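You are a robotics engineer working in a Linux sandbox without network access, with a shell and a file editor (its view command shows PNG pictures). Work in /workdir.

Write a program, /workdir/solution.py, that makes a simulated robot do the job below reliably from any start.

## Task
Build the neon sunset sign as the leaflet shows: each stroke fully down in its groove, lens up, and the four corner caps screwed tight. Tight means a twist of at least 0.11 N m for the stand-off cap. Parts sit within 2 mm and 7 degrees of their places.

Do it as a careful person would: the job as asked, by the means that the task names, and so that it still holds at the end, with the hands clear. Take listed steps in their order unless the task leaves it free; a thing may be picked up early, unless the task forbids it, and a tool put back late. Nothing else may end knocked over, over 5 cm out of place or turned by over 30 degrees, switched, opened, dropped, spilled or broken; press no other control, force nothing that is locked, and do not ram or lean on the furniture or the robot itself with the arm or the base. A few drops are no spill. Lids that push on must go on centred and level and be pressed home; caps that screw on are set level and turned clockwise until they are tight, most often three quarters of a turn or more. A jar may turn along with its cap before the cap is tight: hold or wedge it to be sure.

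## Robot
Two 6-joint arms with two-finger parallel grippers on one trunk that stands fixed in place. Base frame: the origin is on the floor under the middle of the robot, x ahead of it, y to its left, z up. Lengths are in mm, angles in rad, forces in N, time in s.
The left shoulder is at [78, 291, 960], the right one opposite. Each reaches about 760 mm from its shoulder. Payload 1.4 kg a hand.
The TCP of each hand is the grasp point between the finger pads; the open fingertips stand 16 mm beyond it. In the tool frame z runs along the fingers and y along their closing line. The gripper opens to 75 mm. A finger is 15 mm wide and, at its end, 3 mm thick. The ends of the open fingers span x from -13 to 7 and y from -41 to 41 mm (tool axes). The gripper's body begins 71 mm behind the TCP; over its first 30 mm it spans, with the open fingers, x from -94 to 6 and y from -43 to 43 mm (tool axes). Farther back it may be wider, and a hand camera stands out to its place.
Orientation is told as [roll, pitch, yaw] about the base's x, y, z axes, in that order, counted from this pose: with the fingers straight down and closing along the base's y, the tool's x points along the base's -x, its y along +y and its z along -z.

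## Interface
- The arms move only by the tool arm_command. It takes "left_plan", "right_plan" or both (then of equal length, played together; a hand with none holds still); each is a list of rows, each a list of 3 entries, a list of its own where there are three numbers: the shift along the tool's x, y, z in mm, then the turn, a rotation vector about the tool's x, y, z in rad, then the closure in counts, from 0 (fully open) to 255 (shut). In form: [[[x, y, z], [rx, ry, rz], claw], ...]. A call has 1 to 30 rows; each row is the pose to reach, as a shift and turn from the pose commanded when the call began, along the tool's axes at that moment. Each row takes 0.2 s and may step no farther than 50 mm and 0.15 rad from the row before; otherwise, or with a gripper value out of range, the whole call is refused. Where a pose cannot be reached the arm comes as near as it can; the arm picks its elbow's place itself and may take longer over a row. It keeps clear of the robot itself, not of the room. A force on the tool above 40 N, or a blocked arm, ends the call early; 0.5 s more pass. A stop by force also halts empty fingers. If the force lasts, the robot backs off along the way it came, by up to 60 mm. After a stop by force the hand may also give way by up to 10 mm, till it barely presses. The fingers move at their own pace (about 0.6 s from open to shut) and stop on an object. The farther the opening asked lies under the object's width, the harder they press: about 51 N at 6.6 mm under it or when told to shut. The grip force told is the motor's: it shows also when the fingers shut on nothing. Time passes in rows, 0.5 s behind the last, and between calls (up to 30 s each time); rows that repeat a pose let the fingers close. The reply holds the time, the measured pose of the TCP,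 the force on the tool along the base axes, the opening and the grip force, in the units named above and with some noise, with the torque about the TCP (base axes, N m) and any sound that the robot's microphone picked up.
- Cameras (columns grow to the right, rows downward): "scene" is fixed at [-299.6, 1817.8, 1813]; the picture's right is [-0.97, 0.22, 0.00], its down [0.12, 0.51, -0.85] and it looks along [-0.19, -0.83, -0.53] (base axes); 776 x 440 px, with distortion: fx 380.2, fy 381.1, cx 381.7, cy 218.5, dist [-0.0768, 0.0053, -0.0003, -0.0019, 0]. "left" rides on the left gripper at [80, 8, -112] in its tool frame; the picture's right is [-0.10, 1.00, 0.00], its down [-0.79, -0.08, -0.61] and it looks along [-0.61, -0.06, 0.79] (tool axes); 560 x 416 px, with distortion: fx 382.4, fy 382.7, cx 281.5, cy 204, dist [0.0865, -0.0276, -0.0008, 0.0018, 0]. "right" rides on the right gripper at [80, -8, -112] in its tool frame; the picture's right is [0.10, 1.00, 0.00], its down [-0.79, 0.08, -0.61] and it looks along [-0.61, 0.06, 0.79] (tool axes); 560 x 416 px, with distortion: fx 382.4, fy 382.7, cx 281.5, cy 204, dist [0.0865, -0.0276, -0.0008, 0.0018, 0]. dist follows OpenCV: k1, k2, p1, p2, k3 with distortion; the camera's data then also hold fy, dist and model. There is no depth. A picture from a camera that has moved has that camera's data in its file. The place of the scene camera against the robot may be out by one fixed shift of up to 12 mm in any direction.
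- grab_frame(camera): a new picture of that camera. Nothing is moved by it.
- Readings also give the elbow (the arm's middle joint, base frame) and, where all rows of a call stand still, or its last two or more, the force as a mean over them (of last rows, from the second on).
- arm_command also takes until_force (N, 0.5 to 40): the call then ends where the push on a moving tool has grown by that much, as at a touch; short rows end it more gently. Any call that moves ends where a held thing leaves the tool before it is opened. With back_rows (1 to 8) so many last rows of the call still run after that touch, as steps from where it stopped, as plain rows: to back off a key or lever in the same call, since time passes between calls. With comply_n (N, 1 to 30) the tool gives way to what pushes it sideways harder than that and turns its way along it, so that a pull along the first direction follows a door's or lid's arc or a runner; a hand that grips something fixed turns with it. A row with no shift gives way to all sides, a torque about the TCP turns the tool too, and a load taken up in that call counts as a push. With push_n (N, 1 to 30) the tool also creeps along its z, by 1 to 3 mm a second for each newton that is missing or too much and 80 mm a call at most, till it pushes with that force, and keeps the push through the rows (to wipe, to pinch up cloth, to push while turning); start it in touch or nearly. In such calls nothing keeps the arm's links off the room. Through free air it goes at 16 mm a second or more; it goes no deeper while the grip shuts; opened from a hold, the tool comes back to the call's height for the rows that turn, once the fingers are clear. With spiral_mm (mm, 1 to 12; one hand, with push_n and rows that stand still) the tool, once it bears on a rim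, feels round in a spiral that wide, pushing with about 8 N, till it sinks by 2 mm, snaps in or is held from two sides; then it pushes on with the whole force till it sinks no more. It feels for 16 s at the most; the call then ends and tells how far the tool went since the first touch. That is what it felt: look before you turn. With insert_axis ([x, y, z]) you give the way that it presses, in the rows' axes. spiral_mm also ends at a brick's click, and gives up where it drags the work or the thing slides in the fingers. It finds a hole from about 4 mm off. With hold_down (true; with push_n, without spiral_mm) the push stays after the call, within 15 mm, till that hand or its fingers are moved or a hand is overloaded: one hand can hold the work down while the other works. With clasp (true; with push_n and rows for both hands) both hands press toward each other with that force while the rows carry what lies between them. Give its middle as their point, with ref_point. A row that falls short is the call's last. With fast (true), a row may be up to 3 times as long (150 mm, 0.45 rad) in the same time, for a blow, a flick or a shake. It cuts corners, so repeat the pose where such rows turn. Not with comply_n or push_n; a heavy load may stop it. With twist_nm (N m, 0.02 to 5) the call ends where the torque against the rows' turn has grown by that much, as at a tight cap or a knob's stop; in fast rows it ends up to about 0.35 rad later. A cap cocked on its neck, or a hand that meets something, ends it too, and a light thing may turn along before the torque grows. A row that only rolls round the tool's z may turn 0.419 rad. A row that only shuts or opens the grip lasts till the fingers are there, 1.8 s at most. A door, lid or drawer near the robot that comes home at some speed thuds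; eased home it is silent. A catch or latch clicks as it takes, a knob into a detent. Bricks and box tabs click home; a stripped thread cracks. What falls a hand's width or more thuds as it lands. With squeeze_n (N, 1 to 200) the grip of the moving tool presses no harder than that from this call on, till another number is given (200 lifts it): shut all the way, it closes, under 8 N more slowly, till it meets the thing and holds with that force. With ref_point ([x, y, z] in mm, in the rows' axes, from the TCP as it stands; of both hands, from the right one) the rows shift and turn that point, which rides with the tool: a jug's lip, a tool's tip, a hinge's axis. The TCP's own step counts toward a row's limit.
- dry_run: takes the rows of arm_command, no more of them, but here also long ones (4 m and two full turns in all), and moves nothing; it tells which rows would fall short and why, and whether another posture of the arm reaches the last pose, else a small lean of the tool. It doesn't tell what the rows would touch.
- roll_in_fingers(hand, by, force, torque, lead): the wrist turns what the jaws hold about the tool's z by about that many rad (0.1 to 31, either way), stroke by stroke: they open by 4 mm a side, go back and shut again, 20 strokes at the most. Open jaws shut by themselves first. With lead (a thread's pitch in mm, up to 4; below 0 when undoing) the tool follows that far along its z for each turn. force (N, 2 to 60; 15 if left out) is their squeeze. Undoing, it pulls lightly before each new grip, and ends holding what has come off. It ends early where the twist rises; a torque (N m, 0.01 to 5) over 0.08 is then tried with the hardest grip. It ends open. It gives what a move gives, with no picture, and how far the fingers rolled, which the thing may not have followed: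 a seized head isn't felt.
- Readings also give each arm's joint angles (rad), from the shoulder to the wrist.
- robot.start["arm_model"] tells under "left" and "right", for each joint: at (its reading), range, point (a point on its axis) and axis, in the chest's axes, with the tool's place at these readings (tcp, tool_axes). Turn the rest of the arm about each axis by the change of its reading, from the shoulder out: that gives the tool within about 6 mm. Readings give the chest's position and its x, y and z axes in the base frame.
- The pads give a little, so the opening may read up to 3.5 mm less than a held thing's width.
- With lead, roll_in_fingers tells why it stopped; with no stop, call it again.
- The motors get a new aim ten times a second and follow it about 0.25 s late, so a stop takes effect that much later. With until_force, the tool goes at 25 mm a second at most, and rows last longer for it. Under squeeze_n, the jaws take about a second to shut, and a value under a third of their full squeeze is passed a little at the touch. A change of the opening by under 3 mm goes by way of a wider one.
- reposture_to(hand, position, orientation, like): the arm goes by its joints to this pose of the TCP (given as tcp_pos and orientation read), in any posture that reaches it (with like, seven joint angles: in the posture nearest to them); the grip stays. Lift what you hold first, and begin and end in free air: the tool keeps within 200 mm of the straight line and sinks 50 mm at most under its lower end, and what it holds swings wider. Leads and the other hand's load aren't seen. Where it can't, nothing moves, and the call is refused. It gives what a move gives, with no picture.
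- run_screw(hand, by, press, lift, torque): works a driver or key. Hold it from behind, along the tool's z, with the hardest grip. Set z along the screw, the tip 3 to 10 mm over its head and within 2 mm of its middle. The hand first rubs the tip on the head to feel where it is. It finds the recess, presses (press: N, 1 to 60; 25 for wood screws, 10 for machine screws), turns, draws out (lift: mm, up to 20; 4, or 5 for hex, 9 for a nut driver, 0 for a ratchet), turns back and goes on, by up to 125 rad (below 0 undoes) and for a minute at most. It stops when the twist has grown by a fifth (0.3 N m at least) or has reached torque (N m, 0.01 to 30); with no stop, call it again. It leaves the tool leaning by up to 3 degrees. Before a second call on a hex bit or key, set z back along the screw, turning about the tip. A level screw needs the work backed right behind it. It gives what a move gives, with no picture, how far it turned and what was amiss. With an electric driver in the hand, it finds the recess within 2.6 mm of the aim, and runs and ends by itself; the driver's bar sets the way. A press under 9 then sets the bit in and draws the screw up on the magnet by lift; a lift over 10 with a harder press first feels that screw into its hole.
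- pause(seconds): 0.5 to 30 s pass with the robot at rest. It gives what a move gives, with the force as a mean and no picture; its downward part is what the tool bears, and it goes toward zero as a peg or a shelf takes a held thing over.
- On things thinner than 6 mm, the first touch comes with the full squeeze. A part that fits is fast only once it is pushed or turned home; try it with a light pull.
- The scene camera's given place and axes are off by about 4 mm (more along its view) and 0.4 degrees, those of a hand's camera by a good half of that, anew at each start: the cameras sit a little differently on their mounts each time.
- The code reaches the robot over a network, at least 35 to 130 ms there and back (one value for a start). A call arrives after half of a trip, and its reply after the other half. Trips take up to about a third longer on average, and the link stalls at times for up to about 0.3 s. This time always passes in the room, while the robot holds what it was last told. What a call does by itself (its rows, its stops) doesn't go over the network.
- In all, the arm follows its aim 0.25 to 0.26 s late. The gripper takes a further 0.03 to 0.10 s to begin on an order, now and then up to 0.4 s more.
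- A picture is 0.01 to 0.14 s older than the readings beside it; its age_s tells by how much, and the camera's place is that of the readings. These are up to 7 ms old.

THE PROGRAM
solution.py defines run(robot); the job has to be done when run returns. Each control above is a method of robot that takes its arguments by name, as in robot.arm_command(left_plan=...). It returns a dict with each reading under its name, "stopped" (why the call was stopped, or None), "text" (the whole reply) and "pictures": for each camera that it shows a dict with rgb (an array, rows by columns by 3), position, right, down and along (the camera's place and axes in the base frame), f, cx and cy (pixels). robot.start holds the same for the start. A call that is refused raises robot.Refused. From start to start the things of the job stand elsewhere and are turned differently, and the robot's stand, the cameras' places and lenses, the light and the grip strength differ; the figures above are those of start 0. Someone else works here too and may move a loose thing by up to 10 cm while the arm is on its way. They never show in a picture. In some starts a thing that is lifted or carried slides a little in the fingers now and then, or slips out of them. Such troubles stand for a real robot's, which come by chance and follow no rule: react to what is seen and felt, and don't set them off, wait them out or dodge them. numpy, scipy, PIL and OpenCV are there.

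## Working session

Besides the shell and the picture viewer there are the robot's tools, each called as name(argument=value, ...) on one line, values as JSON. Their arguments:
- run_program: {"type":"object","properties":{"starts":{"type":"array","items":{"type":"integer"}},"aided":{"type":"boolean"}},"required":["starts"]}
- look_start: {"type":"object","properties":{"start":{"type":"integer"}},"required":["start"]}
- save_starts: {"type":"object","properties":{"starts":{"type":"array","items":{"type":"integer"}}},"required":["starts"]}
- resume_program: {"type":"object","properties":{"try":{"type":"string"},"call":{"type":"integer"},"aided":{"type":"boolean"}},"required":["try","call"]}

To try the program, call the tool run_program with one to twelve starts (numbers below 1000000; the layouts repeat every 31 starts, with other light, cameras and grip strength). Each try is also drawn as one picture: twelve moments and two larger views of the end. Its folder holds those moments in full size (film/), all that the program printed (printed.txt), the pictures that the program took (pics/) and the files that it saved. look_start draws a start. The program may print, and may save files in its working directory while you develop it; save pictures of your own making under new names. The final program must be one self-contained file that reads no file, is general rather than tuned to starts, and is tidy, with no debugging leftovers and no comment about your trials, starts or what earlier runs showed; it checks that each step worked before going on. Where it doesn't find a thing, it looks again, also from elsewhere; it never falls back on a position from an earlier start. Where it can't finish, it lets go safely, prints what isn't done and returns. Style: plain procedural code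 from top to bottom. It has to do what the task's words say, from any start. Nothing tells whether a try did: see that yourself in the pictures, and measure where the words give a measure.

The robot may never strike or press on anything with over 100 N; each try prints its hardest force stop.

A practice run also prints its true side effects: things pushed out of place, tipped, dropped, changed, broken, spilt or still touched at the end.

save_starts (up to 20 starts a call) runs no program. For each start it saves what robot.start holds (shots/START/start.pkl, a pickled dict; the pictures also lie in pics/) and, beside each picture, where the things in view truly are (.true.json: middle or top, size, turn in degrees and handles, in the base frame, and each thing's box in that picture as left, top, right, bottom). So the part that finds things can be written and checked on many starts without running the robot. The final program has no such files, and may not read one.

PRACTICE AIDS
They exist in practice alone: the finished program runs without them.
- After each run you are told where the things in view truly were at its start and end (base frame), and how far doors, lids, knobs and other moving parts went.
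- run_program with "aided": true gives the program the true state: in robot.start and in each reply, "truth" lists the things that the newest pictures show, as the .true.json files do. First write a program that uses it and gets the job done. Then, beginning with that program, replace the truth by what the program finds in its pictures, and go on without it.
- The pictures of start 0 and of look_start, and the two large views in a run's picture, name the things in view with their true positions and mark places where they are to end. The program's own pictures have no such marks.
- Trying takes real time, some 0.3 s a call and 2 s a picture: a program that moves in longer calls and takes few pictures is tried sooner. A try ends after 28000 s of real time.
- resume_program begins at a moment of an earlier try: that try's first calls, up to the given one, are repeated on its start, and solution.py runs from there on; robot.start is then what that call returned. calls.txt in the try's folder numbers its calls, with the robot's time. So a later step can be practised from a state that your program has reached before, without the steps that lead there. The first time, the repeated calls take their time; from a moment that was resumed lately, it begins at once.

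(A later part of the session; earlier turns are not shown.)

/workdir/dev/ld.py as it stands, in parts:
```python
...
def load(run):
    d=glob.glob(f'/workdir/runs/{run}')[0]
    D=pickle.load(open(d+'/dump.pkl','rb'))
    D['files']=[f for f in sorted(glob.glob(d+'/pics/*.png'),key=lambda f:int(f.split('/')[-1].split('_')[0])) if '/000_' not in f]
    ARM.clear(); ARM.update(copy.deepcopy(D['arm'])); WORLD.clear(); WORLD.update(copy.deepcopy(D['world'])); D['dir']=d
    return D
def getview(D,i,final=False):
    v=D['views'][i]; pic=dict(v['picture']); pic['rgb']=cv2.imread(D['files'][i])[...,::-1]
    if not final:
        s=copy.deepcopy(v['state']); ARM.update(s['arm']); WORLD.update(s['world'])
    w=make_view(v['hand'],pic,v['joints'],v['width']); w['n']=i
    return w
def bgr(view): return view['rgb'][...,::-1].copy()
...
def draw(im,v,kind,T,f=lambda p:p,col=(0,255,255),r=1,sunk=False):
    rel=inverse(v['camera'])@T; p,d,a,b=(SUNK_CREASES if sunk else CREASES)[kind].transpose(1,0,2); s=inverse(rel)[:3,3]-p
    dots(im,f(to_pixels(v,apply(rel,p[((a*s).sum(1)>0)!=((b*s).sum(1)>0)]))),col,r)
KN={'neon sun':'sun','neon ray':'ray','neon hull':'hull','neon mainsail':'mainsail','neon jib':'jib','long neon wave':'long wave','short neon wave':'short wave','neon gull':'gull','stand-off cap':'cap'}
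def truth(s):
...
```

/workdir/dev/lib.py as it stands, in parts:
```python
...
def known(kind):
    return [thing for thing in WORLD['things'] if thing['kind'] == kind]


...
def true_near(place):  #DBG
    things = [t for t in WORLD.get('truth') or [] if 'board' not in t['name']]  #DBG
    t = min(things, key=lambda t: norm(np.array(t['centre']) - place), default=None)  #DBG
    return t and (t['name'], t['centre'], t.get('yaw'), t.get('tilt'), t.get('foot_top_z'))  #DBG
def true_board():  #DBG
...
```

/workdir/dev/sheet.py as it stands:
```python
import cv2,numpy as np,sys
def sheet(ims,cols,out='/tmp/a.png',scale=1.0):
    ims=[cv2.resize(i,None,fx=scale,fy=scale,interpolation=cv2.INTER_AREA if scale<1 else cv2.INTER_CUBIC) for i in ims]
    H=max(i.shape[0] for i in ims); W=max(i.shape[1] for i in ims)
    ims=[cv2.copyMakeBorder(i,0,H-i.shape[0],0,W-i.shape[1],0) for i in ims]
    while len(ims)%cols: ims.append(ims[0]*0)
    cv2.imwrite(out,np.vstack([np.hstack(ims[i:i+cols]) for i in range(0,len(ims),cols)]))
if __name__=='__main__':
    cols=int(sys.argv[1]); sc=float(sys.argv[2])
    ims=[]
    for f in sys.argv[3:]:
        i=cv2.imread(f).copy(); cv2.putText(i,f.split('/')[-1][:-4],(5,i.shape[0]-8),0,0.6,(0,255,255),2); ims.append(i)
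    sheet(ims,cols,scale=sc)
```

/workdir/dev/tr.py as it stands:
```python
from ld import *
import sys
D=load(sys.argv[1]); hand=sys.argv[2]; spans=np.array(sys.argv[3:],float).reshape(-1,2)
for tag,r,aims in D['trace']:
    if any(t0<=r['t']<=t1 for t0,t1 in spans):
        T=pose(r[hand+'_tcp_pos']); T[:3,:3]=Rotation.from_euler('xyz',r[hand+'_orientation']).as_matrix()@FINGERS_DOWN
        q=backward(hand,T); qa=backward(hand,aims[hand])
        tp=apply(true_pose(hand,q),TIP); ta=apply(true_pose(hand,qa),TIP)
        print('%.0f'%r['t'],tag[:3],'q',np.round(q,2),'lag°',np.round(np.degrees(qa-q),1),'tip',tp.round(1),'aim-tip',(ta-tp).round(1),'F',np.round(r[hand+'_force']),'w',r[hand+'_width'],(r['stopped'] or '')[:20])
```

```bash
cd /workdir/dev; cat src/p7_a_look.py
```

```text
# ---------------------------------------------------------------- looking again

def known(kind):
    return [thing for thing in WORLD['things'] if thing['kind'] == kind]


def forget(thing):
    WORLD['things'] = things_but(thing)


def nearer_hand(point):
    return min(HANDS, key=lambda hand: norm(point - SHOULDER[hand]))


def visit(hand, T):
    """A view from this pose, with the other arm out of the way."""
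    park(OTHER[hand])
    travel(hand, T, SHUT)
    return look(hand)


def views_of(point, distance, first=None):
    """Views of a point, one after the other, from ever other sides."""
    first = first or nearer_hand(point)
    for hand, roll, tilt in ((first, 0, 0), (first, 60, 10), (OTHER[first], 0, 10), (first, -60, 10)):
        T = view_pose(hand, point, distance, roll * SIDE[hand], tilt)
        if T is not None:
            yield visit(hand, T)


def close_views(hand, T, degrees):
    """Close views of a thing at the pose T from about these directions in its frame, then from farther off."""
    maps, poses = height_maps(), []
    for off in np.radians([0, 25, -25, 50, -50]):
        for yaw in yaw_of(T) + np.radians(degrees) + off:
            for tilt in np.radians([15, 25, 33]):
                at = tool_pose(T[:3, 3] + [-12 * math.cos(yaw), -12 * math.sin(yaw), 62], yaw, tilt)
                if ease(hand, at) > 0.03 and clearance(maps, at, hand_points(hand, 50)) > 15:
                    poses.append((3 * abs(off) + norm(turn_of(inverse(tool(hand)) @ at)), yaw, at))
                    break
    while poses:
        _, yaw, at = min(poses, key=lambda entry: entry[0])
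        poses = [entry for entry in poses if abs(wrap(entry[1] - yaw)) > 0.6]
        park(OTHER[hand])
        travel(hand, at, claw_for(50))
        yield look(hand)
    yield from views_of(T[:3, 3], 220)


def loose_pixels(view):
    """The free pixels less those of the strokes and caps that are in place."""
    board, mask = WORLD['board'], view['free'].copy()
    for groove in WORLD['filled']:
        mask[silhouette(view, GROOVES[groove][0], board @ seat_of(groove), 3) > 0] = 0
    for stud in WORLD['capped']:
        mask[silhouette(view, 'cap', pose(stud_place(stud) + [0, 0, 2]), 5) > 0] = 0
    return mask


def without_grooves(view, mask):
    """A mask less the empty grooves, whose floors look like white strokes."""
    mask = mask.copy()
    for groove, (kind, *_) in enumerate(GROOVES):
        pixels = project(view, apply(WORLD['board'] @ seat_of(groove), MESHES[kind][:, [1, 9]] + [0, 0, 1]))
        if groove not in WORLD['filled'] and at_pixels(view['free'], pixels).any():
            cv2.polylines(mask, [np.int32(pixels[:, 0]), np.int32(pixels[:, 1])], False, 0, 3)
            cv2.fillPoly(mask, [np.int32(np.vstack([pixels[:, 0], pixels[::-1, 1]]))], 0)
    return mask


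def inspect_cap(thing):
    """Looks at a cap from several sides, and tells it as it stands, or as it lies with its hole at one end."""
    upright, lying, rounds, for_flip = thing['pose'], thing['pose'], [], 0.0
    middle = box_points((-4, 0, CAP_RADIUS - 4), (4, 0, CAP_RADIUS + 4), 0.5)
    for _, view in zip(range(4), close_views(nearer_hand(lying[:3, 3]), lying, range(0, 360, 90))):
        points, fit = shine_near(view, upright, CAP_HEIGHT), lying_cap_fit(view, lying)
        if points is not None and fit:
            upright, lying = pose((*points.mean(0)[:2], upright[2, 3])), fit['pose']
            rounds.append(roundness(points))
            facing = unit((view['camera'] - lying)[:3, 3]) @ lying[:3, 1]
            face = project(view, apply(lying, middle + [0, np.sign(facing) * CAP_HEIGHT / 2, 0]))
            for_flip += facing * (abs(facing) > 0.35) * (min(at_pixels(colour_mask(view, 'white'), face).mean(), 0.3) - 0.12)
            log('  inspect', rounds[-1], fit['share'], facing, at_pixels(colour_mask(view, 'white'), face).mean(), lying[:3, 3], math.degrees(yaw_of(lying)), true_near(lying[:3, 3]))  #DBG
        if len(rounds) == 2 and min(rounds) > 0.935:
            break
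    if rounds and np.mean(rounds) < 0.913:
        return new_thing('fallen cap', lying @ flat_pose(0, 0, 0, math.pi * (for_flip > 0)), thing['askew'])
    return new_thing('cap', upright, thing['askew'])


def take_in(view, kind):
    """Notes a thing of this kind that the view shows and that isn't known yet; True if there is one."""
    mask, beside_board = loose_pixels(view), off_board(view)
    loose = dict(view, free=without_grooves(view, mask) if COLOUR_OF[kind] == 'white' else mask)
    kinds = [other for other, colour in COLOUR_OF.items() if colour == COLOUR_OF[kind]]
    wanted = [other for other in kinds if other.split()[-1] == kind.split()[-1]]
    fits = (find_things(loose, kinds, TABLE_Z, lambda place: on_open_table(place) and beside_board(place))
            + find_things(loose, kinds, BOARD_Z, lambda place: not beside_board(place)))
    log('  take_in', kind, [(f['kind'], f['pose'][:3, 3].round().tolist(), round(float(f['score']), 2)) for f in fits])  #DBG
    new = [fit for fit in fits if fit['kind'] in wanted and fit['score'] > 0.42
           and all(norm((fit['pose'] - thing['pose'])[:2, 3]) > 13 for other in wanted for thing in known(other))]
    if new:
        fit = max(new, key=lambda fit: fit['score'])
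        on_board = fit['pose'][2, 3] > TABLE_Z + 15
        thing = new_thing(fit['kind'], levelled(fit['pose'], BOARD_Z if on_board else TABLE_Z), on_board)
        WORLD['things'].append(inspect_cap(thing) if 'cap' in wanted else thing)
    return bool(new)


def search(kind, near):
    """Looks for a missing thing, first near a place and then all over the table."""
    log('SEARCH', kind, near)  #DBG
    if any(take_in(view, kind) for view in views_of(near, 270)):
        return True
    locate_board()
    WORLD['searches'] += 1
    aside = (0, 0, 0, 9 * (WORLD['searches'] % 3 - 1), 0)
    poses = [(hand, within_reach(hand, mirrored_pose(hand, *np.add(spot, aside)))) for hand in HANDS for spot in SURVEY]
    poses.sort(key=lambda entry: (entry[0] != nearer_hand(near), norm(entry[1][:2, 3] - near[:2]) // 150))
    return any(take_in(visit(hand, T), kind) for hand, T in poses)


def see_board(view, near, hidden=0):
    """Measures where the board lies as this hand sees it in this posture; False if it isn't seen."""
    board, about = WORLD['board'], pose((near[0], near[1], BOARD_Z))
    view = dict(view, free=view['free'] & (1 - hidden))
    fit = fit_board(view, inverse(view['camera']) @ board,
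                    stiffness=stiffness_about(board, about, (3, 3, 1.0, 0.004, 0.004, 0.02)))
    if fit:  #DBG
        d = inverse(about) @ view['camera'] @ fit['relative'] @ inverse(board) @ about  #DBG
        log('  board', d[:3, 3], np.degrees(turn_of(d)), fit['hits'], fit['share'])  #DBG
    if not fit or fit['hits'] < 30 or fit['share'] < 0.52:
        return False
    WORLD['board'] = view['camera'] @ fit['relative']
    return True


def see_stud(view, stud):
    """Shifts the board's place so that a bare stud is where it shows, bright on the dark board."""
    T, run = WORLD['board'] @ pose((*STUDS[stud], 0)), np.arange(-24, 25) / 4
    body, about = (silhouette(view, 'stud', T, margin) for margin in (0, 4))
    ground = np.zeros(body.shape, np.uint8)
    fill_hull(ground, project(view, apply(WORLD['board'], np.c_[(BOARD_HALF - 4) * np.sign(STUDS), np.zeros(4)])))
    ground &= view['free'] & (1 - held_pixels(view))
    shifts = np.dstack([*np.meshgrid(run, run), np.zeros((len(run),) * 2)]).reshape(-1, 3)
    middle = apply(T, (0, 0, STUD_HEIGHT / 2))
    moves = project(view, middle + shifts) - project(view, middle)
    pixels, inside = np.argwhere(about)[:, ::-1], body[about > 0] > 0
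    dark = at_pixels(ground, pixels)
    if dark.sum() < 50:
        return
    shade = view['smooth'][..., :2].sum(2)
    bright = np.float32(ground * (np.clip(5 * (shade / np.median(shade[about & ground > 0][~inside[dark]]) - 1.1), 0, 1) - 0.5))
    scores = sample(bright, pixels + moves[:, None]) @ (2.0 * inside - 1) / (0.5 * len(pixels))
    log('  stud', stud, shifts[scores.argmax()] @ WORLD['board'][:3, :3], scores.max())  #DBG
    if scores.max() > 0.45:
        WORLD['board'] = shifted(WORLD['board'], shifts[scores.argmax()])


def locate_board(hand=None):
    """Finds the board anew, from views of the whole of it; False if it isn't found."""
    board = WORLD['board']
    for count, view in enumerate(views_of(board[:3, 3], 280, hand)):
        view = dict(view, free=view['free'] & (1 - held_pixels(view)))
        fit = search_board(view, board[:2, 3], 135, yaw_of(board) + np.radians(np.arange(-45, 46, 3)) * (1 + count // 2))
        T = fit and view['camera'] @ fit['relative']
        log('  locate', fit and (fit['hits'], round(float(fit['share']), 2), T[:3, 3].round(1).tolist(), round(math.degrees(yaw_of(T)), 1), round(lean_of(T), 1)), true_board())  #DBG
        if fit and fit['hits'] > 130 and abs(T[2, 3] - BOARD_Z) < 8 and lean_of(T) < 3:
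            WORLD['board'] = levelled(T, BOARD_Z)
            return True
    return False
```

```bash
cd /workdir/runs; sed -n 409,432p 029_start37/log.txt | cut -c1-200; echo; sed -n 445,458p 029_start43/log.txt | cut -c1-200; cd ../dev; python3 - <<'E'
from ld import *
D=load('029_start37'); ims=[]
for i in (128,130,131,132):
    v=getview(D,i); im=bgr(v)
    for t in known('long wave'): draw(im,v,'long wave',t['pose'])
    cv2.putText(im,'37 v%d'%i,(5,405),0,0.7,(0,255,255),2); ims.append(im)
D=load('029_start43')
for i in (140,141,142,146):
    v=getview(D,i); im=bgr(v)
    for t in known('mainsail'): draw(im,v,'mainsail',t['pose'])
    cv2.putText(im,'43 v%d'%i,(5,405),0,0.7,(0,255,255),2); ims.append(im)
sheet(ims,4,scale=0.7)
E
```

```text
[859 c483 v127] GROOVE 11 long wave
[859 c483 v127] PLAN long wave ('right', 1.9, [539.0, -505.0, 740.0], 'tilt', 8, 'skew', 0, '')
[870 c486 v127]   calm [-0.11, 0.69, -0.56] 0.6
[871 c488 v128]   refit long wave [7.33, -2.59, -0.63] 0.12 72 0.89 0.52
[871 c488 v128]   settle [7.83, -3.89, -28.31] [-0.1, 0.03, -0.07] [1.0, -1.0, -3.0]
[875 c490 v128]   calm [-1.04, 1.42, -0.4] 0.49
[876 c491 v128]   settle [-1.93, 0.09, 0.23] [0.1, 0.47, -0.15] [-2.0, -1.0, -3.0]
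[876 c492 v129]   take_in long wave [('long wave', [550.0, -509.0, 740.0], 0.47)]
[876 c492 v129] PLAN long wave ('right', 2.6, [550.0, -509.0, 740.0], 'tilt', 0, 'skew', 0, '')
[881 c494 v129]   calm [-0.11, 0.07, -4.6] 0.59
[882 c496 v130]   refit long wave [-3.22, 1.05, 0.27] 0.27 66 0.87 0.51
[882 c496 v130]   settle [4.66, -3.5, -6.24] [-0.92, -2.46, -0.14] [7.0, -4.0, 18.0]
[885 c498 v130]   settle [-5.75, 2.77, -14.74] [0.86, 1.68, 0.38] [2.0, -2.0, 4.0]
[889 c500 v130]   calm [0.46, -0.2, 0.53] 0.73
[890 c501 v130]   settle [-1.53, 0.74, -3.15] [0.13, 0.7, -0.07] [1.0, -1.0, 1.0]
[890 c502 v131]   take_in long wave [('long wave', [544.0, -505.0, 740.0], 0.67)]
[890 c502 v131] PLAN long wave ('right', 2.2, [544.0, -505.0, 740.0], 'tilt', 8, 'skew', 0, '')
[895 c505 v132]   take_in long wave [('long wave', [552.0, -508.0, 740.0], 0.68)]
[895 c505 v132] PLAN long wave ('right', 2.6, [552.0, -508.0, 740.0], 'tilt', 15, 'skew', 0, '')
[902 c507 v132]   calm [0.2, 0.47, 0.9] 0.72
[904 c509 v133]   take_in long wave [('long wave', [545.0, -504.0, 740.0], 0.49)]
[904 c509 v133] PLAN long wave ('right', 2.2, [545.0, -504.0, 740.0], 'tilt', 8, 'skew', 0, '')
[911 c511 v133]   calm [-3.89, 2.27, -6.38] 0.47
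[913 c513 v134]   take_in long wave [('long wave', [552.0, -509.0, 740.0], 0.65)]

[955 c578 v139] GROOVE 7 mainsail
[955 c578 v139] PLAN mainsail ('left', 11.6, [780.0, 214.0, 740.0], 'tilt', 50, 'skew', 3, [436.0, 376.0])
[966 c582 v140]   refit mainsail [-1.16, -3.11, -0.16] -0.29 106 0.63 0.69
[966 c582 v140]   settle [-2.56, -4.89, -28.73] [-0.13, 0.04, -0.58] [-1.0, -2.0, -4.0]
[969 c584 v140]   settle [0.62, -0.91, -0.06] [-0.0, 0.14, -0.05] [-1.0, -3.0, -4.0]
[969 c585 v141]   refit mainsail [-0.64, -0.68, -0.03] 0.14 63 0.41 0.94
[969 c585 v141]   settle [-0.05, -1.67, -15.16] [-0.1, 0.06, 0.09] [-1.0, -3.0, -4.0]
[972 c587 v141]   calm [0.41, -0.28, 0.79] 0.78
[974 c588 v141]   settle [-0.25, 0.05, 0.42] [-0.14, 0.07, 0.27] [-1.0, -3.0, -3.0]
[975 c589 v141] closed 0.0 33.5 level 739.81 miss [-1.2, 0.82, -0.84]
[979 c592 v141] PLAN mainsail ('left', 13.2, [778.0, 210.0, 740.0], 'tilt', 46, 'skew', 3, [436.0, 376.0])
[983 c595 v142]   refit mainsail [14.31, -3.96, -0.32] -2.97 35 0.21 1.26
[983 c595 v142]   take_in mainsail []
[983 c595 v142] SEARCH mainsail [777.96, 209.84, 739.81]
```

View /tmp/a.png

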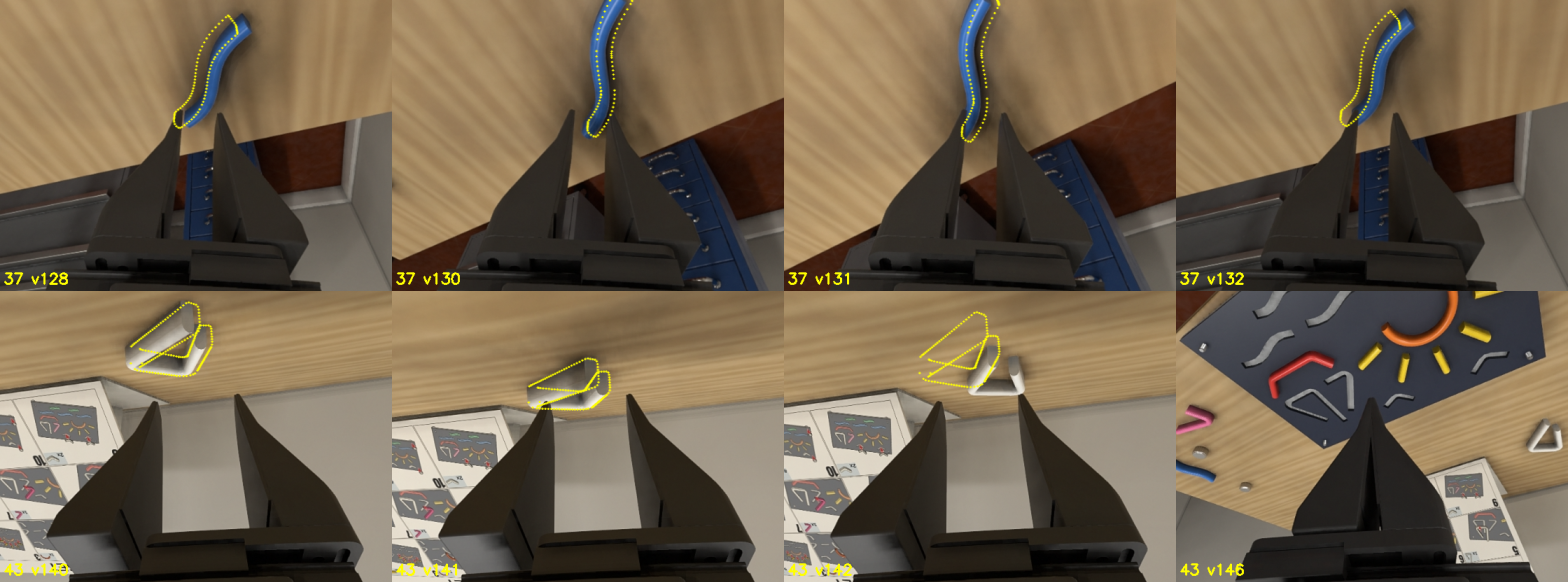

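```bash
cd /workdir/dev; sed -n '/^def fit_thing/,/^def shining/p' src/p3_parts.py | head -150
```

```text
def fit_thing(view, kind, T, stiffness=LYING_FLAT, reaches=(6, 4, 3, 2), free=None, sunk=False):
    """Refines a thing's pose by its outline; None where it isn't seen."""
    free = view['free'] if free is None else free
    relative, moved = inverse(view['camera']) @ T, np.zeros(6)
    for reach in reaches:
        edges = measure_thing(view, kind, relative, reach, free, sunk)
        if edges is None or len(edges[0]) < 8:
            return None
        points, normals, off, tried = edges
        jacobian = edge_jacobian(view, relative, points, normals)
        step, information = robust_step(jacobian, -off, reach / 3, stiffness, stiffness @ moved)
        relative, moved = relative @ pose(step[:3], step[3:]), moved + step
    misses = np.minimum(np.abs(jacobian @ step - off), 1.5)
    hits = int((misses < 1.0).sum())
    return {'kind': kind, 'pose': view['camera'] @ relative, 'hits': hits, 'share': hits / tried,
            'miss': (misses.sum() + 1.5 * (tried - len(misses))) / tried}


KNURL = apply(FALLS['cap'], round_mesh(CAP_RADIUS, CAP_HEIGHT, 48))


def shining(view, kind, T):
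```

```bash
cd /workdir/runs; grep -n "GROOVE\|RAKE\|FAILED\|PLAN\|SEARCH\|ARRANGE\|DROPPED\|AWAY\|PULL" 029_start57/log.txt | cut -c1-130 | awk -F'] ' '{print}' | head -75 | cut -d: -f2-; grep -c RAKE 029_start57/log.txt; grep -n "GROOVE\|FAILED" 029_start57/log.txt | cut -c1-60 | tr '\n' ' '
```

```text
[145 c87 v34] ARRANGE [547.15, 32.31] -91.19 [437.15, -12.69] -91.19
[145 c87 v34] AWAY short wave [565.28, -223.74] [484.0, -320.0]
[178 c106 v38] AWAY cap [325.92, 41.09] [412.0, 496.0]
[203 c121 v42] AWAY cap [323.54, -86.43] [460.0, 304.0]
[239 c142 v46] AWAY long wave [355.11, -226.5] [388.0, -368.0]
[260 c156 v50] AWAY gull [374.42, -73.1] [508.0, 424.0]
[289 c174 v54] PULL 1 right [-69.42, -28.4, 0.0] tilt 8
[312 c186 v56] PULL 2 left [-73.81, 3.16, 0.0] tilt 29
[339 c200 v58] PULL 3 right [-24.34, -1.12, 0.0] tilt 15
[365 c214 v60] GROOVE 0 sun
[365 c214 v60] PLAN sun None
[365 c214 v60] AWAY ray [612.47, 250.4] [460.0, 232.0]
[394 c231 v64] PLAN sun None
[394 c231 v64] PLAN jib ('right', 5.7, [591.0, -284.0, 740.0], 'tilt', 35, 'skew', 0, [364.0, 232.0])
[428 c250 v68] PLAN jib ('left', 4.0, [364.0, 231.0, 740.0], 'tilt', 50, 'skew', 0, '')
[442 c258 v71] RAKE sun [794.04, 228.55] [759.13, 216.8, 743.0] 0.0
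[488 c291 v75] SEARCH sun [747.08, 235.54, 738.28]
[493 c294 v76] PLAN sun ('left', 6.3, [772.0, 239.0, 740.0], 'tilt', 50, 'skew', 0, [388.0, 232.0])
[499 c298 v77] PLAN sun ('left', 8.7, [784.0, 241.0, 739.0], 'tilt', 50, 'skew', 2, [388.0, 256.0])
[523 c317 v79] PLAN sun ('left', 12.3, [786.0, 241.0, 737.0], 'tilt', 50, 'skew', 2, [388.0, 256.0])
[528 c321 v80] PLAN sun None
[528 c321 v80] PLAN jib ('left', 4.4, [562.0, 232.0, 740.0], 'tilt', 50, 'skew', 0, '')
[538 c326 v81] SEARCH jib [562.03, 232.37, 740.0]
[591 c352 v89] PLAN jib ('left', 5.3, [547.0, 225.0, 740.0], 'tilt', 8, 'skew', 0, [556.0, 256.0])
[596 c355 v90] SEARCH jib [546.92, 225.38, 740.0]
[647 c380 v99] PLAN jib ('left', 5.3, [548.0, 225.0, 740.0], 'tilt', 8, 'skew', 0, [556.0, 256.0])
[654 c383 v100] SEARCH jib [548.08, 225.13, 740.0]
[712 c414 v112] PLAN jib ('left', 4.4, [548.0, 225.0, 740.0], 'tilt', 50, 'skew', 0, '')
[717 c416 v113] SEARCH jib [547.88, 224.72, 740.0]
[766 c439 v121] PLAN jib ('left', 5.3, [547.0, 225.0, 740.0], 'tilt', 8, 'skew', 0, [556.0, 256.0])
[771 c442 v122] SEARCH jib [547.43, 225.26, 740.0]
[817 c463 v129] PLAN jib ('left', 4.4, [549.0, 226.0, 740.0], 'tilt', 50, 'skew', 0, '')
[821 c465 v130] SEARCH jib [549.13, 226.47, 740.0]
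[879 c495 v142] PLAN jib ('left', 4.4, [547.0, 225.0, 740.0], 'tilt', 50, 'skew', 0, '')
[884 c497 v143] SEARCH jib [547.24, 225.22, 740.0]
[931 c519 v151] PLAN jib ('left', 5.3, [547.0, 225.0, 740.0], 'tilt', 8, 'skew', 0, [556.0, 256.0])
[936 c522 v152] SEARCH jib [546.72, 224.93, 740.0]
[994 c553 v164] PLAN jib ('left', 4.4, [559.0, 210.0, 740.0], 'tilt', 50, 'skew', 0, '')
[1000 c555 v165] SEARCH jib [558.55, 210.03, 740.0]
[1061 c587 v177] PLAN jib ('left', 4.4, [547.0, 225.0, 740.0], 'tilt', 50, 'skew', 0, '')
[1066 c589 v178] SEARCH jib [547.21, 224.57, 740.0]
[1113 c611 v186] PLAN jib ('left', 5.3, [547.0, 225.0, 740.0], 'tilt', 8, 'skew', 0, [556.0, 256.0])
[1118 c614 v187] SEARCH jib [547.21, 225.02, 740.0]
[1164 c635 v194] PLAN jib ('left', 4.4, [549.0, 226.0, 740.0], 'tilt', 50, 'skew', 0, '')
[1168 c637 v195] SEARCH jib [549.08, 226.12, 740.0]
[1266 c694 v220] SEARCH jib [438.59, -12.94, 770.0]
[1275 c700 v222] PLAN jib ('left', 4.7, [557.0, 231.0, 740.0], 'tilt', 46, 'skew', 0, '')
[1285 c704 v223] SEARCH jib [556.79, 230.81, 740.0]
[1336 c728 v231] PLAN jib ('left', 5.3, [547.0, 226.0, 740.0], 'tilt', 8, 'skew', 0, [556.0, 256.0])
[1341 c731 v232] SEARCH jib [547.13, 225.52, 740.0]
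[1438 c789 v257] SEARCH jib [438.53, -13.13, 770.0]
[1524 c841 v278] ARRANGE [438.9, -13.16] -91.74 [438.9, -13.16] -91.74
[1524 c841 v278] FAILED 0
[1524 c841 v278] GROOVE 1 ray
[1524 c841 v278] PLAN ray ('left', 0.9, [459.0, 232.0, 740.0], 'tilt', 8, 'skew', 0, '')
[1540 c848 v281] PLAN fallen ray ('left', 1.2, [462.0, 220.0, 741.0], 'tilt', 0, 'skew', 0, [412.0, 232.0])
[1560 c862 v285] PLAN fallen ray ('left', 0.7, [412.0, 234.0, 740.0], 'tilt', 32, 'skew', 0, '')
[1582 c877 v289] PLAN ray ('left', 0.9, [460.0, 208.0, 740.0], 'tilt', 8, 'skew', 0, '')
[1618 c896 v294] GROOVE 2 ray
[1618 c896 v294] PLAN ray ('left', 1.1, [573.0, 346.0, 740.0], 'tilt', 15, 'skew', 0, '')
[1679 c931 v300] GROOVE 3 ray
[1679 c931 v300] PLAN ray ('right', 2.0, [665.0, -315.0, 740.0], 'tilt', 29, 'skew', 0, '')
[1726 c957 v305] GROOVE 4 ray
[1726 c957 v305] PLAN ray ('right', 2.3, [319.0, -300.0, 740.0], 'tilt', 16, 'skew', 0, '')
[1754 c973 v310] PLAN ray ('left', 1.8, [338.0, -225.0, 740.0], 'tilt', 29, 'skew', 0, '')
[1808 c1005 v315] GROOVE 5 ray
[1808 c1005 v315] PLAN ray ('left', 5.7, [704.0, 103.0, 740.0], 'tilt', 46, 'skew', 1, [484.0, 232.0])
[1816 c1009 v316] SEARCH ray [703.74, 102.69, 740.0]
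[1820 c1012 v317] PLAN ray None
[1820 c1012 v317] AWAY jib [547.65, 224.52] [412.0, 208.0]
[1827 c1015 v318] SEARCH jib [547.65, 224.52, 740.0]
[1873 c1036 v325] PLAN ray None
[1873 c1036 v325] AWAY jib [549.29, 226.82] [412.0, 232.0]
[1886 c1044 v327] SEARCH jib [552.67, 226.67, 739.94]
[1935 c1067 v334] PLAN ray None
1
117:[365 c214 v60] GROOVE 0 sun 448:[1524 c841 v278] FAILED 0 449:[1524 c841 v278] GROOVE 1 ray 504:[1618 c896 v294] GROOVE 2 ray 540:[1679 c931 v300] GROOVE 3 ray 564:[1726 c957 v305] GROOVE 4 ray 608:[1808 c1005 v315] GROOVE 5 ray 864:[2867 c1519 v497] FAILED 5 865:[2867 c1519 v497] GROOVE 6 hull 911:[2942 c1568 v508] GROOVE 7 mainsail 997:[3091 c1669 v530] GROOVE 8 jib 1634:[5796 c3002 v1012] FAILED 8 1635:[5796 c3002 v1012] GROOVE 9 long wave 1658:[5834 c3022 v1017] GROOVE 10 long wave 1681:[5871 c3042 v1022] GROOVE 11 long wave 1725:[5954 c3089 v1032] GROOVE 12 short wave 1751:[5995 c3112 v1037] GROOVE 13 short wave 1774:[6035 c3134 v1042] GROOVE 14 gull 1797:[6072 c3155 v1047] GROOVE 15 gull 
```

```bash
cd /workdir/runs; awk '/RAKE sun/{f=1} f{print; n++} n>62{exit}' 029_start57/log.txt | cut -c1-150 | grep -v "calm\|  locate"; cd ../dev; python3 - <<'E'
from ld import *
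D=load('029_start57'); ims=[]
for i in (72,73,74,75,76,78,79,81):
    v=getview(D,i); im=bgr(v)
    for t in known('sun')+known('jib'): draw(im,v,t['kind'],t['pose'])
    cv2.putText(im,'57 v%d'%i,(5,405),0,0.7,(0,255,255),2); ims.append(im)
sheet(ims,4,scale=0.7)
E
```

```text
[442 c258 v71] RAKE sun [794.04, 228.55] [759.13, 216.8, 743.0] 0.0
[450 c262 v72]   grip ([0.2, 0.1, 0.0], 0.6, 0.73) ([0.5, 0.0, 0.0], 0.72, 0.58)
[450 c262 v72]   shown 0.92 0.6 
[450 c262 v72]   refit sun [8.78, 1.57, -1.72] 0.48 78 0.72 0.64
[450 c262 v72]   settle [6.44, 2.33, -29.95] [0.03, 0.53, -0.19] [-2.0, 1.0, -4.0]
[456 c266 v72]   settle [-3.88, 0.72, 4.12] [-0.02, 1.16, -0.08] [-6.0, 1.0, 0.0]
[460 c269 v72]   settle [4.77, -0.74, 3.13] [0.01, -1.3, 0.27] [-2.0, 1.0, 3.0]
[463 c272 v72]   settle [-0.96, -0.3, -9.6] [-0.11, 0.13, 0.09] [-2.0, 0.0, -7.0]
[466 c274 v72]   settle [2.53, 0.06, 4.56] [-0.13, -0.27, 0.23] [-0.0, 0.0, -2.0]
[482 c287 v75]   grip ([-0.0, 0.0, -0.0], 0.75, 0.57) ([0.2, 0.0, 0.0], 0.84, 0.4)
[482 c287 v75]   shown 0.91 0.6 
[484 c288 v75] DOWN jib [6.03, 0.37, -0.58]
[488 c291 v75] SEARCH sun [747.08, 235.54, 738.28]
[493 c294 v76]   take_in sun [('sun', [772.0, 239.0, 740.0], 0.82)]
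[493 c294 v76] PLAN sun ('left', 6.3, [772.0, 239.0, 740.0], 'tilt', 50, 'skew', 0, [388.0, 232.0])
[499 c298 v77]   refit sun [12.39, 1.78, -0.59] 0.67 85 0.81 0.57
[499 c298 v77] PLAN sun ('left', 8.7, [784.0, 241.0, 739.0], 'tilt', 50, 'skew', 2, [388.0, 256.0])
[505 c302 v78]   refit sun [0.41, -0.59, -0.45] -0.1 96 0.84 0.53
[505 c302 v78]   settle [-0.68, -0.05, -28.37] [-0.01, 0.58, -0.52] [-1.0, 1.0, -3.0]
[508 c304 v78]   settle [0.82, 0.35, 0.32] [-0.04, -0.33, 0.07] [-0.0, 1.0, -3.0]
[508 c305 v79]   refit sun [2.07, 0.13, -1.49] -0.17 83 0.75 0.6
[508 c305 v79]   settle [2.94, 0.59, -16.22] [-0.14, -0.36, -0.09] [-0.0, 1.0, -3.0]
[511 c307 v79]   settle [-0.15, 0.24, -2.02] [0.04, 0.06, 0.05] [-1.0, 1.0, -5.0]
[512 c308 v79]   settle [1.04, 0.08, 5.09] [0.03, -0.34, 0.12] [0.0, 1.0, 0.0]
[514 c310 v79]   settle [0.19, -0.39, 1.61] [0.02, -0.34, 0.12] [-0.0, 1.0, 2.0]
[515 c311 v79]   settle [0.56, -0.71, -3.07] [0.09, -0.22, 0.1] [0.0, 0.0, -1.0]
[516 c312 v79]   settle [1.51, -0.25, 1.48] [0.02, -0.34, 0.12] [1.0, 1.0, 0.0]
[518 c313 v79]   settle [0.19, -0.47, -1.64] [0.07, -0.1, 0.21] [-0.0, 0.0, -1.0]
[519 c314 v79] closed 0.0 38.5 level 737.46 miss [-0.9, 0.07, -3.33]
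[523 c317 v79] PLAN sun ('left', 12.3, [786.0, 241.0, 737.0], 'tilt', 50, 'skew', 2, [388.0, 256.0])
[528 c321 v80]   refit sun [13.44, -3.62, 1.1] -0.98 82 0.74 0.57
[528 c321 v80] PLAN sun None
[528 c321 v80] PLAN jib ('left', 4.4, [562.0, 232.0, 740.0], 'tilt', 50, 'skew', 0, '')
[534 c322 v80] TEXT stopped in row 15 (left hand): the arm was blocked (hand on something outside); the commanded pose is now the measured one
[534 c322 v80] STOPPED stopped in row 15 (left hand): the arm was blocked (hand on something outside); the commanded pose is now the measured one
[538 c326 v81]   take_in jib []
[538 c326 v81] SEARCH jib [562.03, 232.37, 740.0]
[545 c331 v82]   take_in jib []
[550 c334 v83]   take_in jib []
[560 c338 v84]   take_in jib []
[569 c341 v85]   take_in jib []
[586 c348 v87]   take_in jib [('jib', [547.0, 225.0, 740.0], 0.3)]
[589 c350 v88]   take_in jib [('jib', [550.0, 227.0, 740.0], 0.36)]
[591 c352 v89]   take_in jib [('jib', [547.0, 225.0, 740.0], 0.52)]
[591 c352 v89] PLAN jib ('left', 5.3, [547.0, 225.0, 740.0], 'tilt', 8, 'skew', 0, [556.0, 256.0])
[596 c355 v90]   refit jib [-2.14, 3.57, 0.0] 1.43 25 0.25 1.16
[596 c355 v90]   take_in jib []
[596 c355 v90] SEARCH jib [546.92, 225.38, 740.0]
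```

View /tmp/a.png

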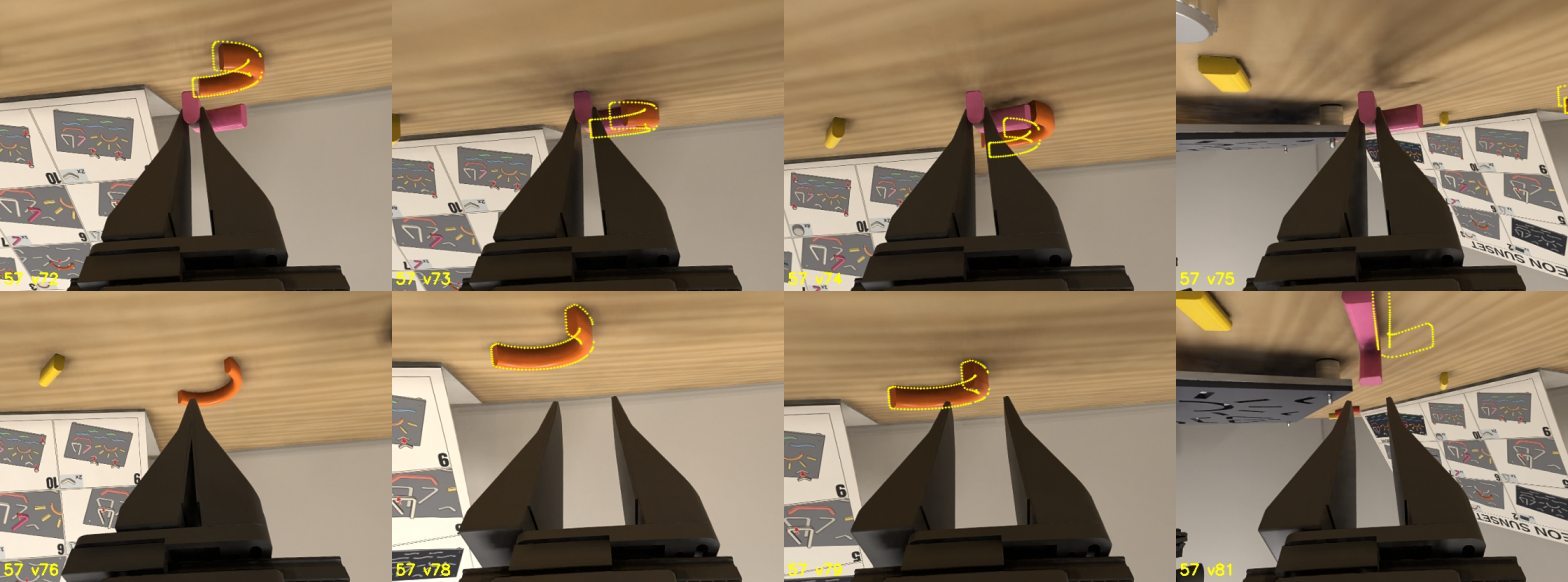

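```bash
cd /workdir/dev; python3 tr.py 029_start57 left 518 540 | cut -c1-200; sed -n '/^def measure_thing/,/^def fit_thing/p' src/p3_parts.py; python3 - <<'E'
from ld import *
D=load('029_start57'); ims=[]
for i in (80,82,83,90):
    v=getview(D,i); im=bgr(v)
    cv2.putText(im,'57 v%d'%i,(5,405),0,0.7,(0,255,255),2); ims.append(im)
    print(i,[(t['name'],t['centre'],t.get('tilt'),t.get('foot_top_z')) for t in D['views'][i]['truth'] or [] if 'jib' in t['name'] or 'sun' in t['name']])
sheet(ims,4,scale=0.7)
E
```

```text
519 dri q [0.03 1.46 0.51 0.39 1.68 0.12] lag° [-0.1  1.1 -2.1  1.8 -0.3 -0.3] tip [757.9 261.6 750.2] aim-tip [-1.5  0.9 -2.9] F [-7.  1.  1.] w 0.0 
521 dri q [0.04 1.46 0.52 0.4  1.68 0.12] lag° [-0.2  0.3 -0.2  0.2 -0.1 -0. ] tip [754.7 260.1 746. ] aim-tip [-0.6  1.7 -2.2] F [ 6.  0. -1.] w 0.0 
522 dri q [0.03 1.49 0.47 0.42 1.69 0.12] lag° [-0.  -1.   2.3 -1.2 -0.1  0. ] tip [755.8 261.8 745. ] aim-tip [-1.7 -0.  -1.2] F [ 4. -0. -0.] w 37.9 
523 dri q [0.03 1.43 0.43 0.53 1.68 0.12] lag° [ 0.  -1.2  2.1 -1.4  0.   0. ] tip [755.1 262.  783. ] aim-tip [ 0.7 -0.2  3. ] F [ 8.  1. -1.] w 37.9 
526 dri q [0.03 1.42 0.47 0.53 1.68 0.12] lag° [ 0.  -0.6  0.1 -1.5  0.1  0.1] tip [750.2 262.4 776.4] aim-tip [ 6.8 -0.7 10.5] F [ 4.  0. -1.] w 28.9 
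534 dri q [-0.15  0.76  1.66  0.46  0.74 -1.02] lag° [ 0.6  2.1 -3.5  0.4  2.  -0.3] tip [538.8 242.4 793.3] aim-tip [14.5  2.1 -3.9] F [-2. -1. -0.] w 19.1 stopped in row 15 (l
538 dri q [-0.15  0.71  1.61  0.52  0.74 -1.02] lag° [-0.   0.   1.4  0.1 -0.1  0. ] tip [547.4 243.1 822.8] aim-tip [-8.6 -0.7 -6.8] F [ 2. -0. -2.] w 19.1 
539 anc q [-0.15  0.71  1.64  0.52  0.74 -1.02] lag° [-0.1 -0.  -0.   0.4  0.  -0.1] tip [539.9 241.3 816.3] aim-tip [-1.1  1.1 -0.3] F [-2. -1.  1.] w 19.1 
def measure_thing(view, kind, relative, reach, free, sunk=False):
    """A thing's outline in the picture: its points, pixel normals and how far off they lie."""
    points, directions, one, other = (SUNK_CREASES if sunk else CREASES)[kind].transpose(1, 0, 2)
    sight = inverse(relative)[:3, 3] - points
    pixels = to_pixels(view, apply(relative, points))
    seen = (((one * sight).sum(1) > 0) != ((other * sight).sum(1) > 0)) & at_pixels(free, pixels)
    if seen.sum() < 8:
        return None
    points, pixels, outward = points[seen], pixels[seen], unit(one + other)[seen]
    tangents = to_pixels(view, apply(relative, points + 0.5 * directions[seen])) - pixels
    normals = unit(tangents[:, ::-1] * [1, -1])
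    normals *= np.sign(((to_pixels(view, apply(relative, points + 0.5 * outward)) - pixels) * normals).sum(1))[:, None]
    offsets = np.arange(-reach - 3, reach + 3.01, 0.5)
    places = pixels[:, None] + normals[:, None] * offsets[:, None]
    profile = sample(view['smooth'], places)
    own = sample(colour_mask(view, COLOUR_OF[kind]).astype(np.float32), places)
    change, inside = profile[:, 5:-3] - profile[:, 3:-5], unit(profile[:, :-8])
    # A change of shade counts for less than a change of hue.
    shade = (change * inside).sum(2) * (0.2 if COLOUR_OF[kind] == 'white' else 0.9) ** 0.5
    strength = np.sqrt(np.maximum((change ** 2).sum(2) - shade ** 2, 0))
    if kind == 'cap':
        bluish = profile[..., 2] - 0.4 * profile[..., 0]
        strength = np.maximum(bluish[:, 3:-5] - bluish[:, 5:-3], 0) * (0.1 + own[:, :-8])
    else:
        strength *= cv2.blur(np.clip(own[:, :-8] - own[:, 8:], 0, 1), (3, 1))
    off, strength = peaks(strength, offsets[4:-4], reach)
    found = (strength > 3) & at_pixels(free, pixels + normals * off[:, None])
    return points[found], normals[found], off[found], seen.sum()


def stiffness_about(T, frame, spread):
    """How firmly the pose T is believed in, from its spread along and about another frame's axes."""
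    relative = inverse(frame) @ T
    carry = np.zeros((6, 6))
    carry[:3, :3] = carry[3:, 3:] = relative[:3, :3]
    carry[:3, 3:] = np.cross(np.eye(3), relative[:3, 3]) @ relative[:3, :3]
    return carry.T @ np.diag(1 / np.square(spread)) @ carry


LYING_FLAT = np.diag(1 / np.square([30, 30, 0.05, 0.002, 0.002, 1.0]))


def fit_thing(view, kind, T, stiffness=LYING_FLAT, reaches=(6, 4, 3, 2), free=None, sunk=False):
80 [('neon sun', [751.0, 270.0, 748.0], 0, [740.0, 755.0]), ('neon jib', [539.0, 252.0, 748.0], 0, [740.0, 755.0])]
82 [('neon sun', [751.0, 270.0, 748.0], 0, [740.0, 755.0]), ('neon jib', [527.0, 246.0, 747.0], 90, [711.0, 782.0])]
83 [('neon sun', [751.0, 270.0, 748.0], 0, [740.0, 755.0]), ('neon jib', [527.0, 246.0, 747.0], 90, [711.0, 782.0])]
90 [('neon sun', [751.0, 270.0, 748.0], 0, [740.0, 755.0]), ('neon jib', [527.0, 246.0, 747.0], 90, [711.0, 782.0])]
```

View /tmp/a.png

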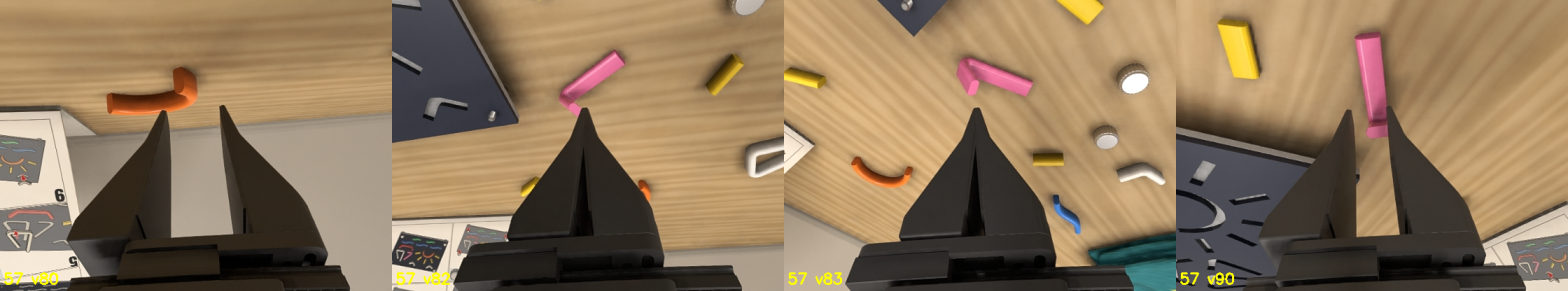

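```bash
cd /workdir/dev; python3 - <<'E'
from ld import *
D=load('029_start57'); v=getview(D,80)
line=[l for l in open(D['dir']+'/calls.txt')][318:326]
for l in line: print(l[:260].rstrip())
E
grep -h "TEXT stopped" ../runs/029_*/log.txt ../runs/028_*/log.txt | grep -v torque | sed 's/.*hand): //' | cut -c1-70 | sort | uniq -c;  grep -n "TEXT stopped" ../runs/029_*/log.txt | grep -v torque | cut -c9-120
```

```text
319 527.1 s pause
320 528.5 s pause
321 528.5 s grab_frame
322 534.2 s arm_command
323 535.2 s pause
324 536.6 s pause
325 537.6 s pause
326 537.7 s grab_frame
      1 the arm was blocked (hand on something outside); the commanded pose is
     15 the force on the tool passed its limit at 40 N (the readings are from 
      1 the held thing left the tool; the commanded pose is now the measured o
029_start32/log.txt:334:[725 c420 v98] TEXT stopped in row 7 (right hand): the force on the tool passed its limi
029_start32/log.txt:346:[747 c434 v101] TEXT stopped in row 7 (right hand): the force on the tool passed its lim
029_start32/log.txt:360:[764 c449 v104] TEXT stopped in row 7 (right hand): the force on the tool passed its lim
029_start32/log.txt:368:[786 c459 v106] TEXT stopped in row 12 (right hand): the force on the tool passed its li
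029_start32/log.txt:374:[792 c466 v107] TEXT stopped in row 4 (right hand): the force on the tool passed its lim
029_start33/log.txt:296:[614 c362 v100] TEXT stopped in row 6 (right hand): the force on the tool passed its lim
029_start33/log.txt:301:[619 c368 v101] TEXT stopped in row 2 (right hand): the force on the tool passed its lim
029_start33/log.txt:313:[639 c383 v104] TEXT stopped in row 7 (right hand): the force on the tool passed its lim
029_start33/log.txt:318:[643 c387 v105] TEXT stopped in row 2 (right hand): the force on the tool passed its lim
029_start33/log.txt:320:[645 c389 v105] TEXT stopped in row 4 (right hand): the force on the tool passed its lim
029_start33/log.txt:324:[648 c392 v106] TEXT stopped in row 1 (right hand): the force on the tool passed its lim
029_start33/log.txt:333:[663 c403 v108] TEXT stopped in row 7 (right hand): the force on the tool passed its lim
029_start33/log.txt:338:[668 c407 v109] TEXT stopped in row 2 (right hand): the force on the tool passed its lim
029_start33/log.txt:346:[682 c417 v111] TEXT stopped in row 7 (right hand): the force on the tool passed its lim
029_start33/log.txt:351:[686 c421 v112] TEXT stopped in row 2 (right hand): the force on the tool passed its lim
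029_start34/log.txt:844:[1786 c982 v206] TEXT stopped in row 8 (left hand): the held thing left the tool; the co
029_start57/log.txt:202:[534 c322 v80] TEXT stopped in row 15 (left hand): the arm was blocked (hand on somethin
```

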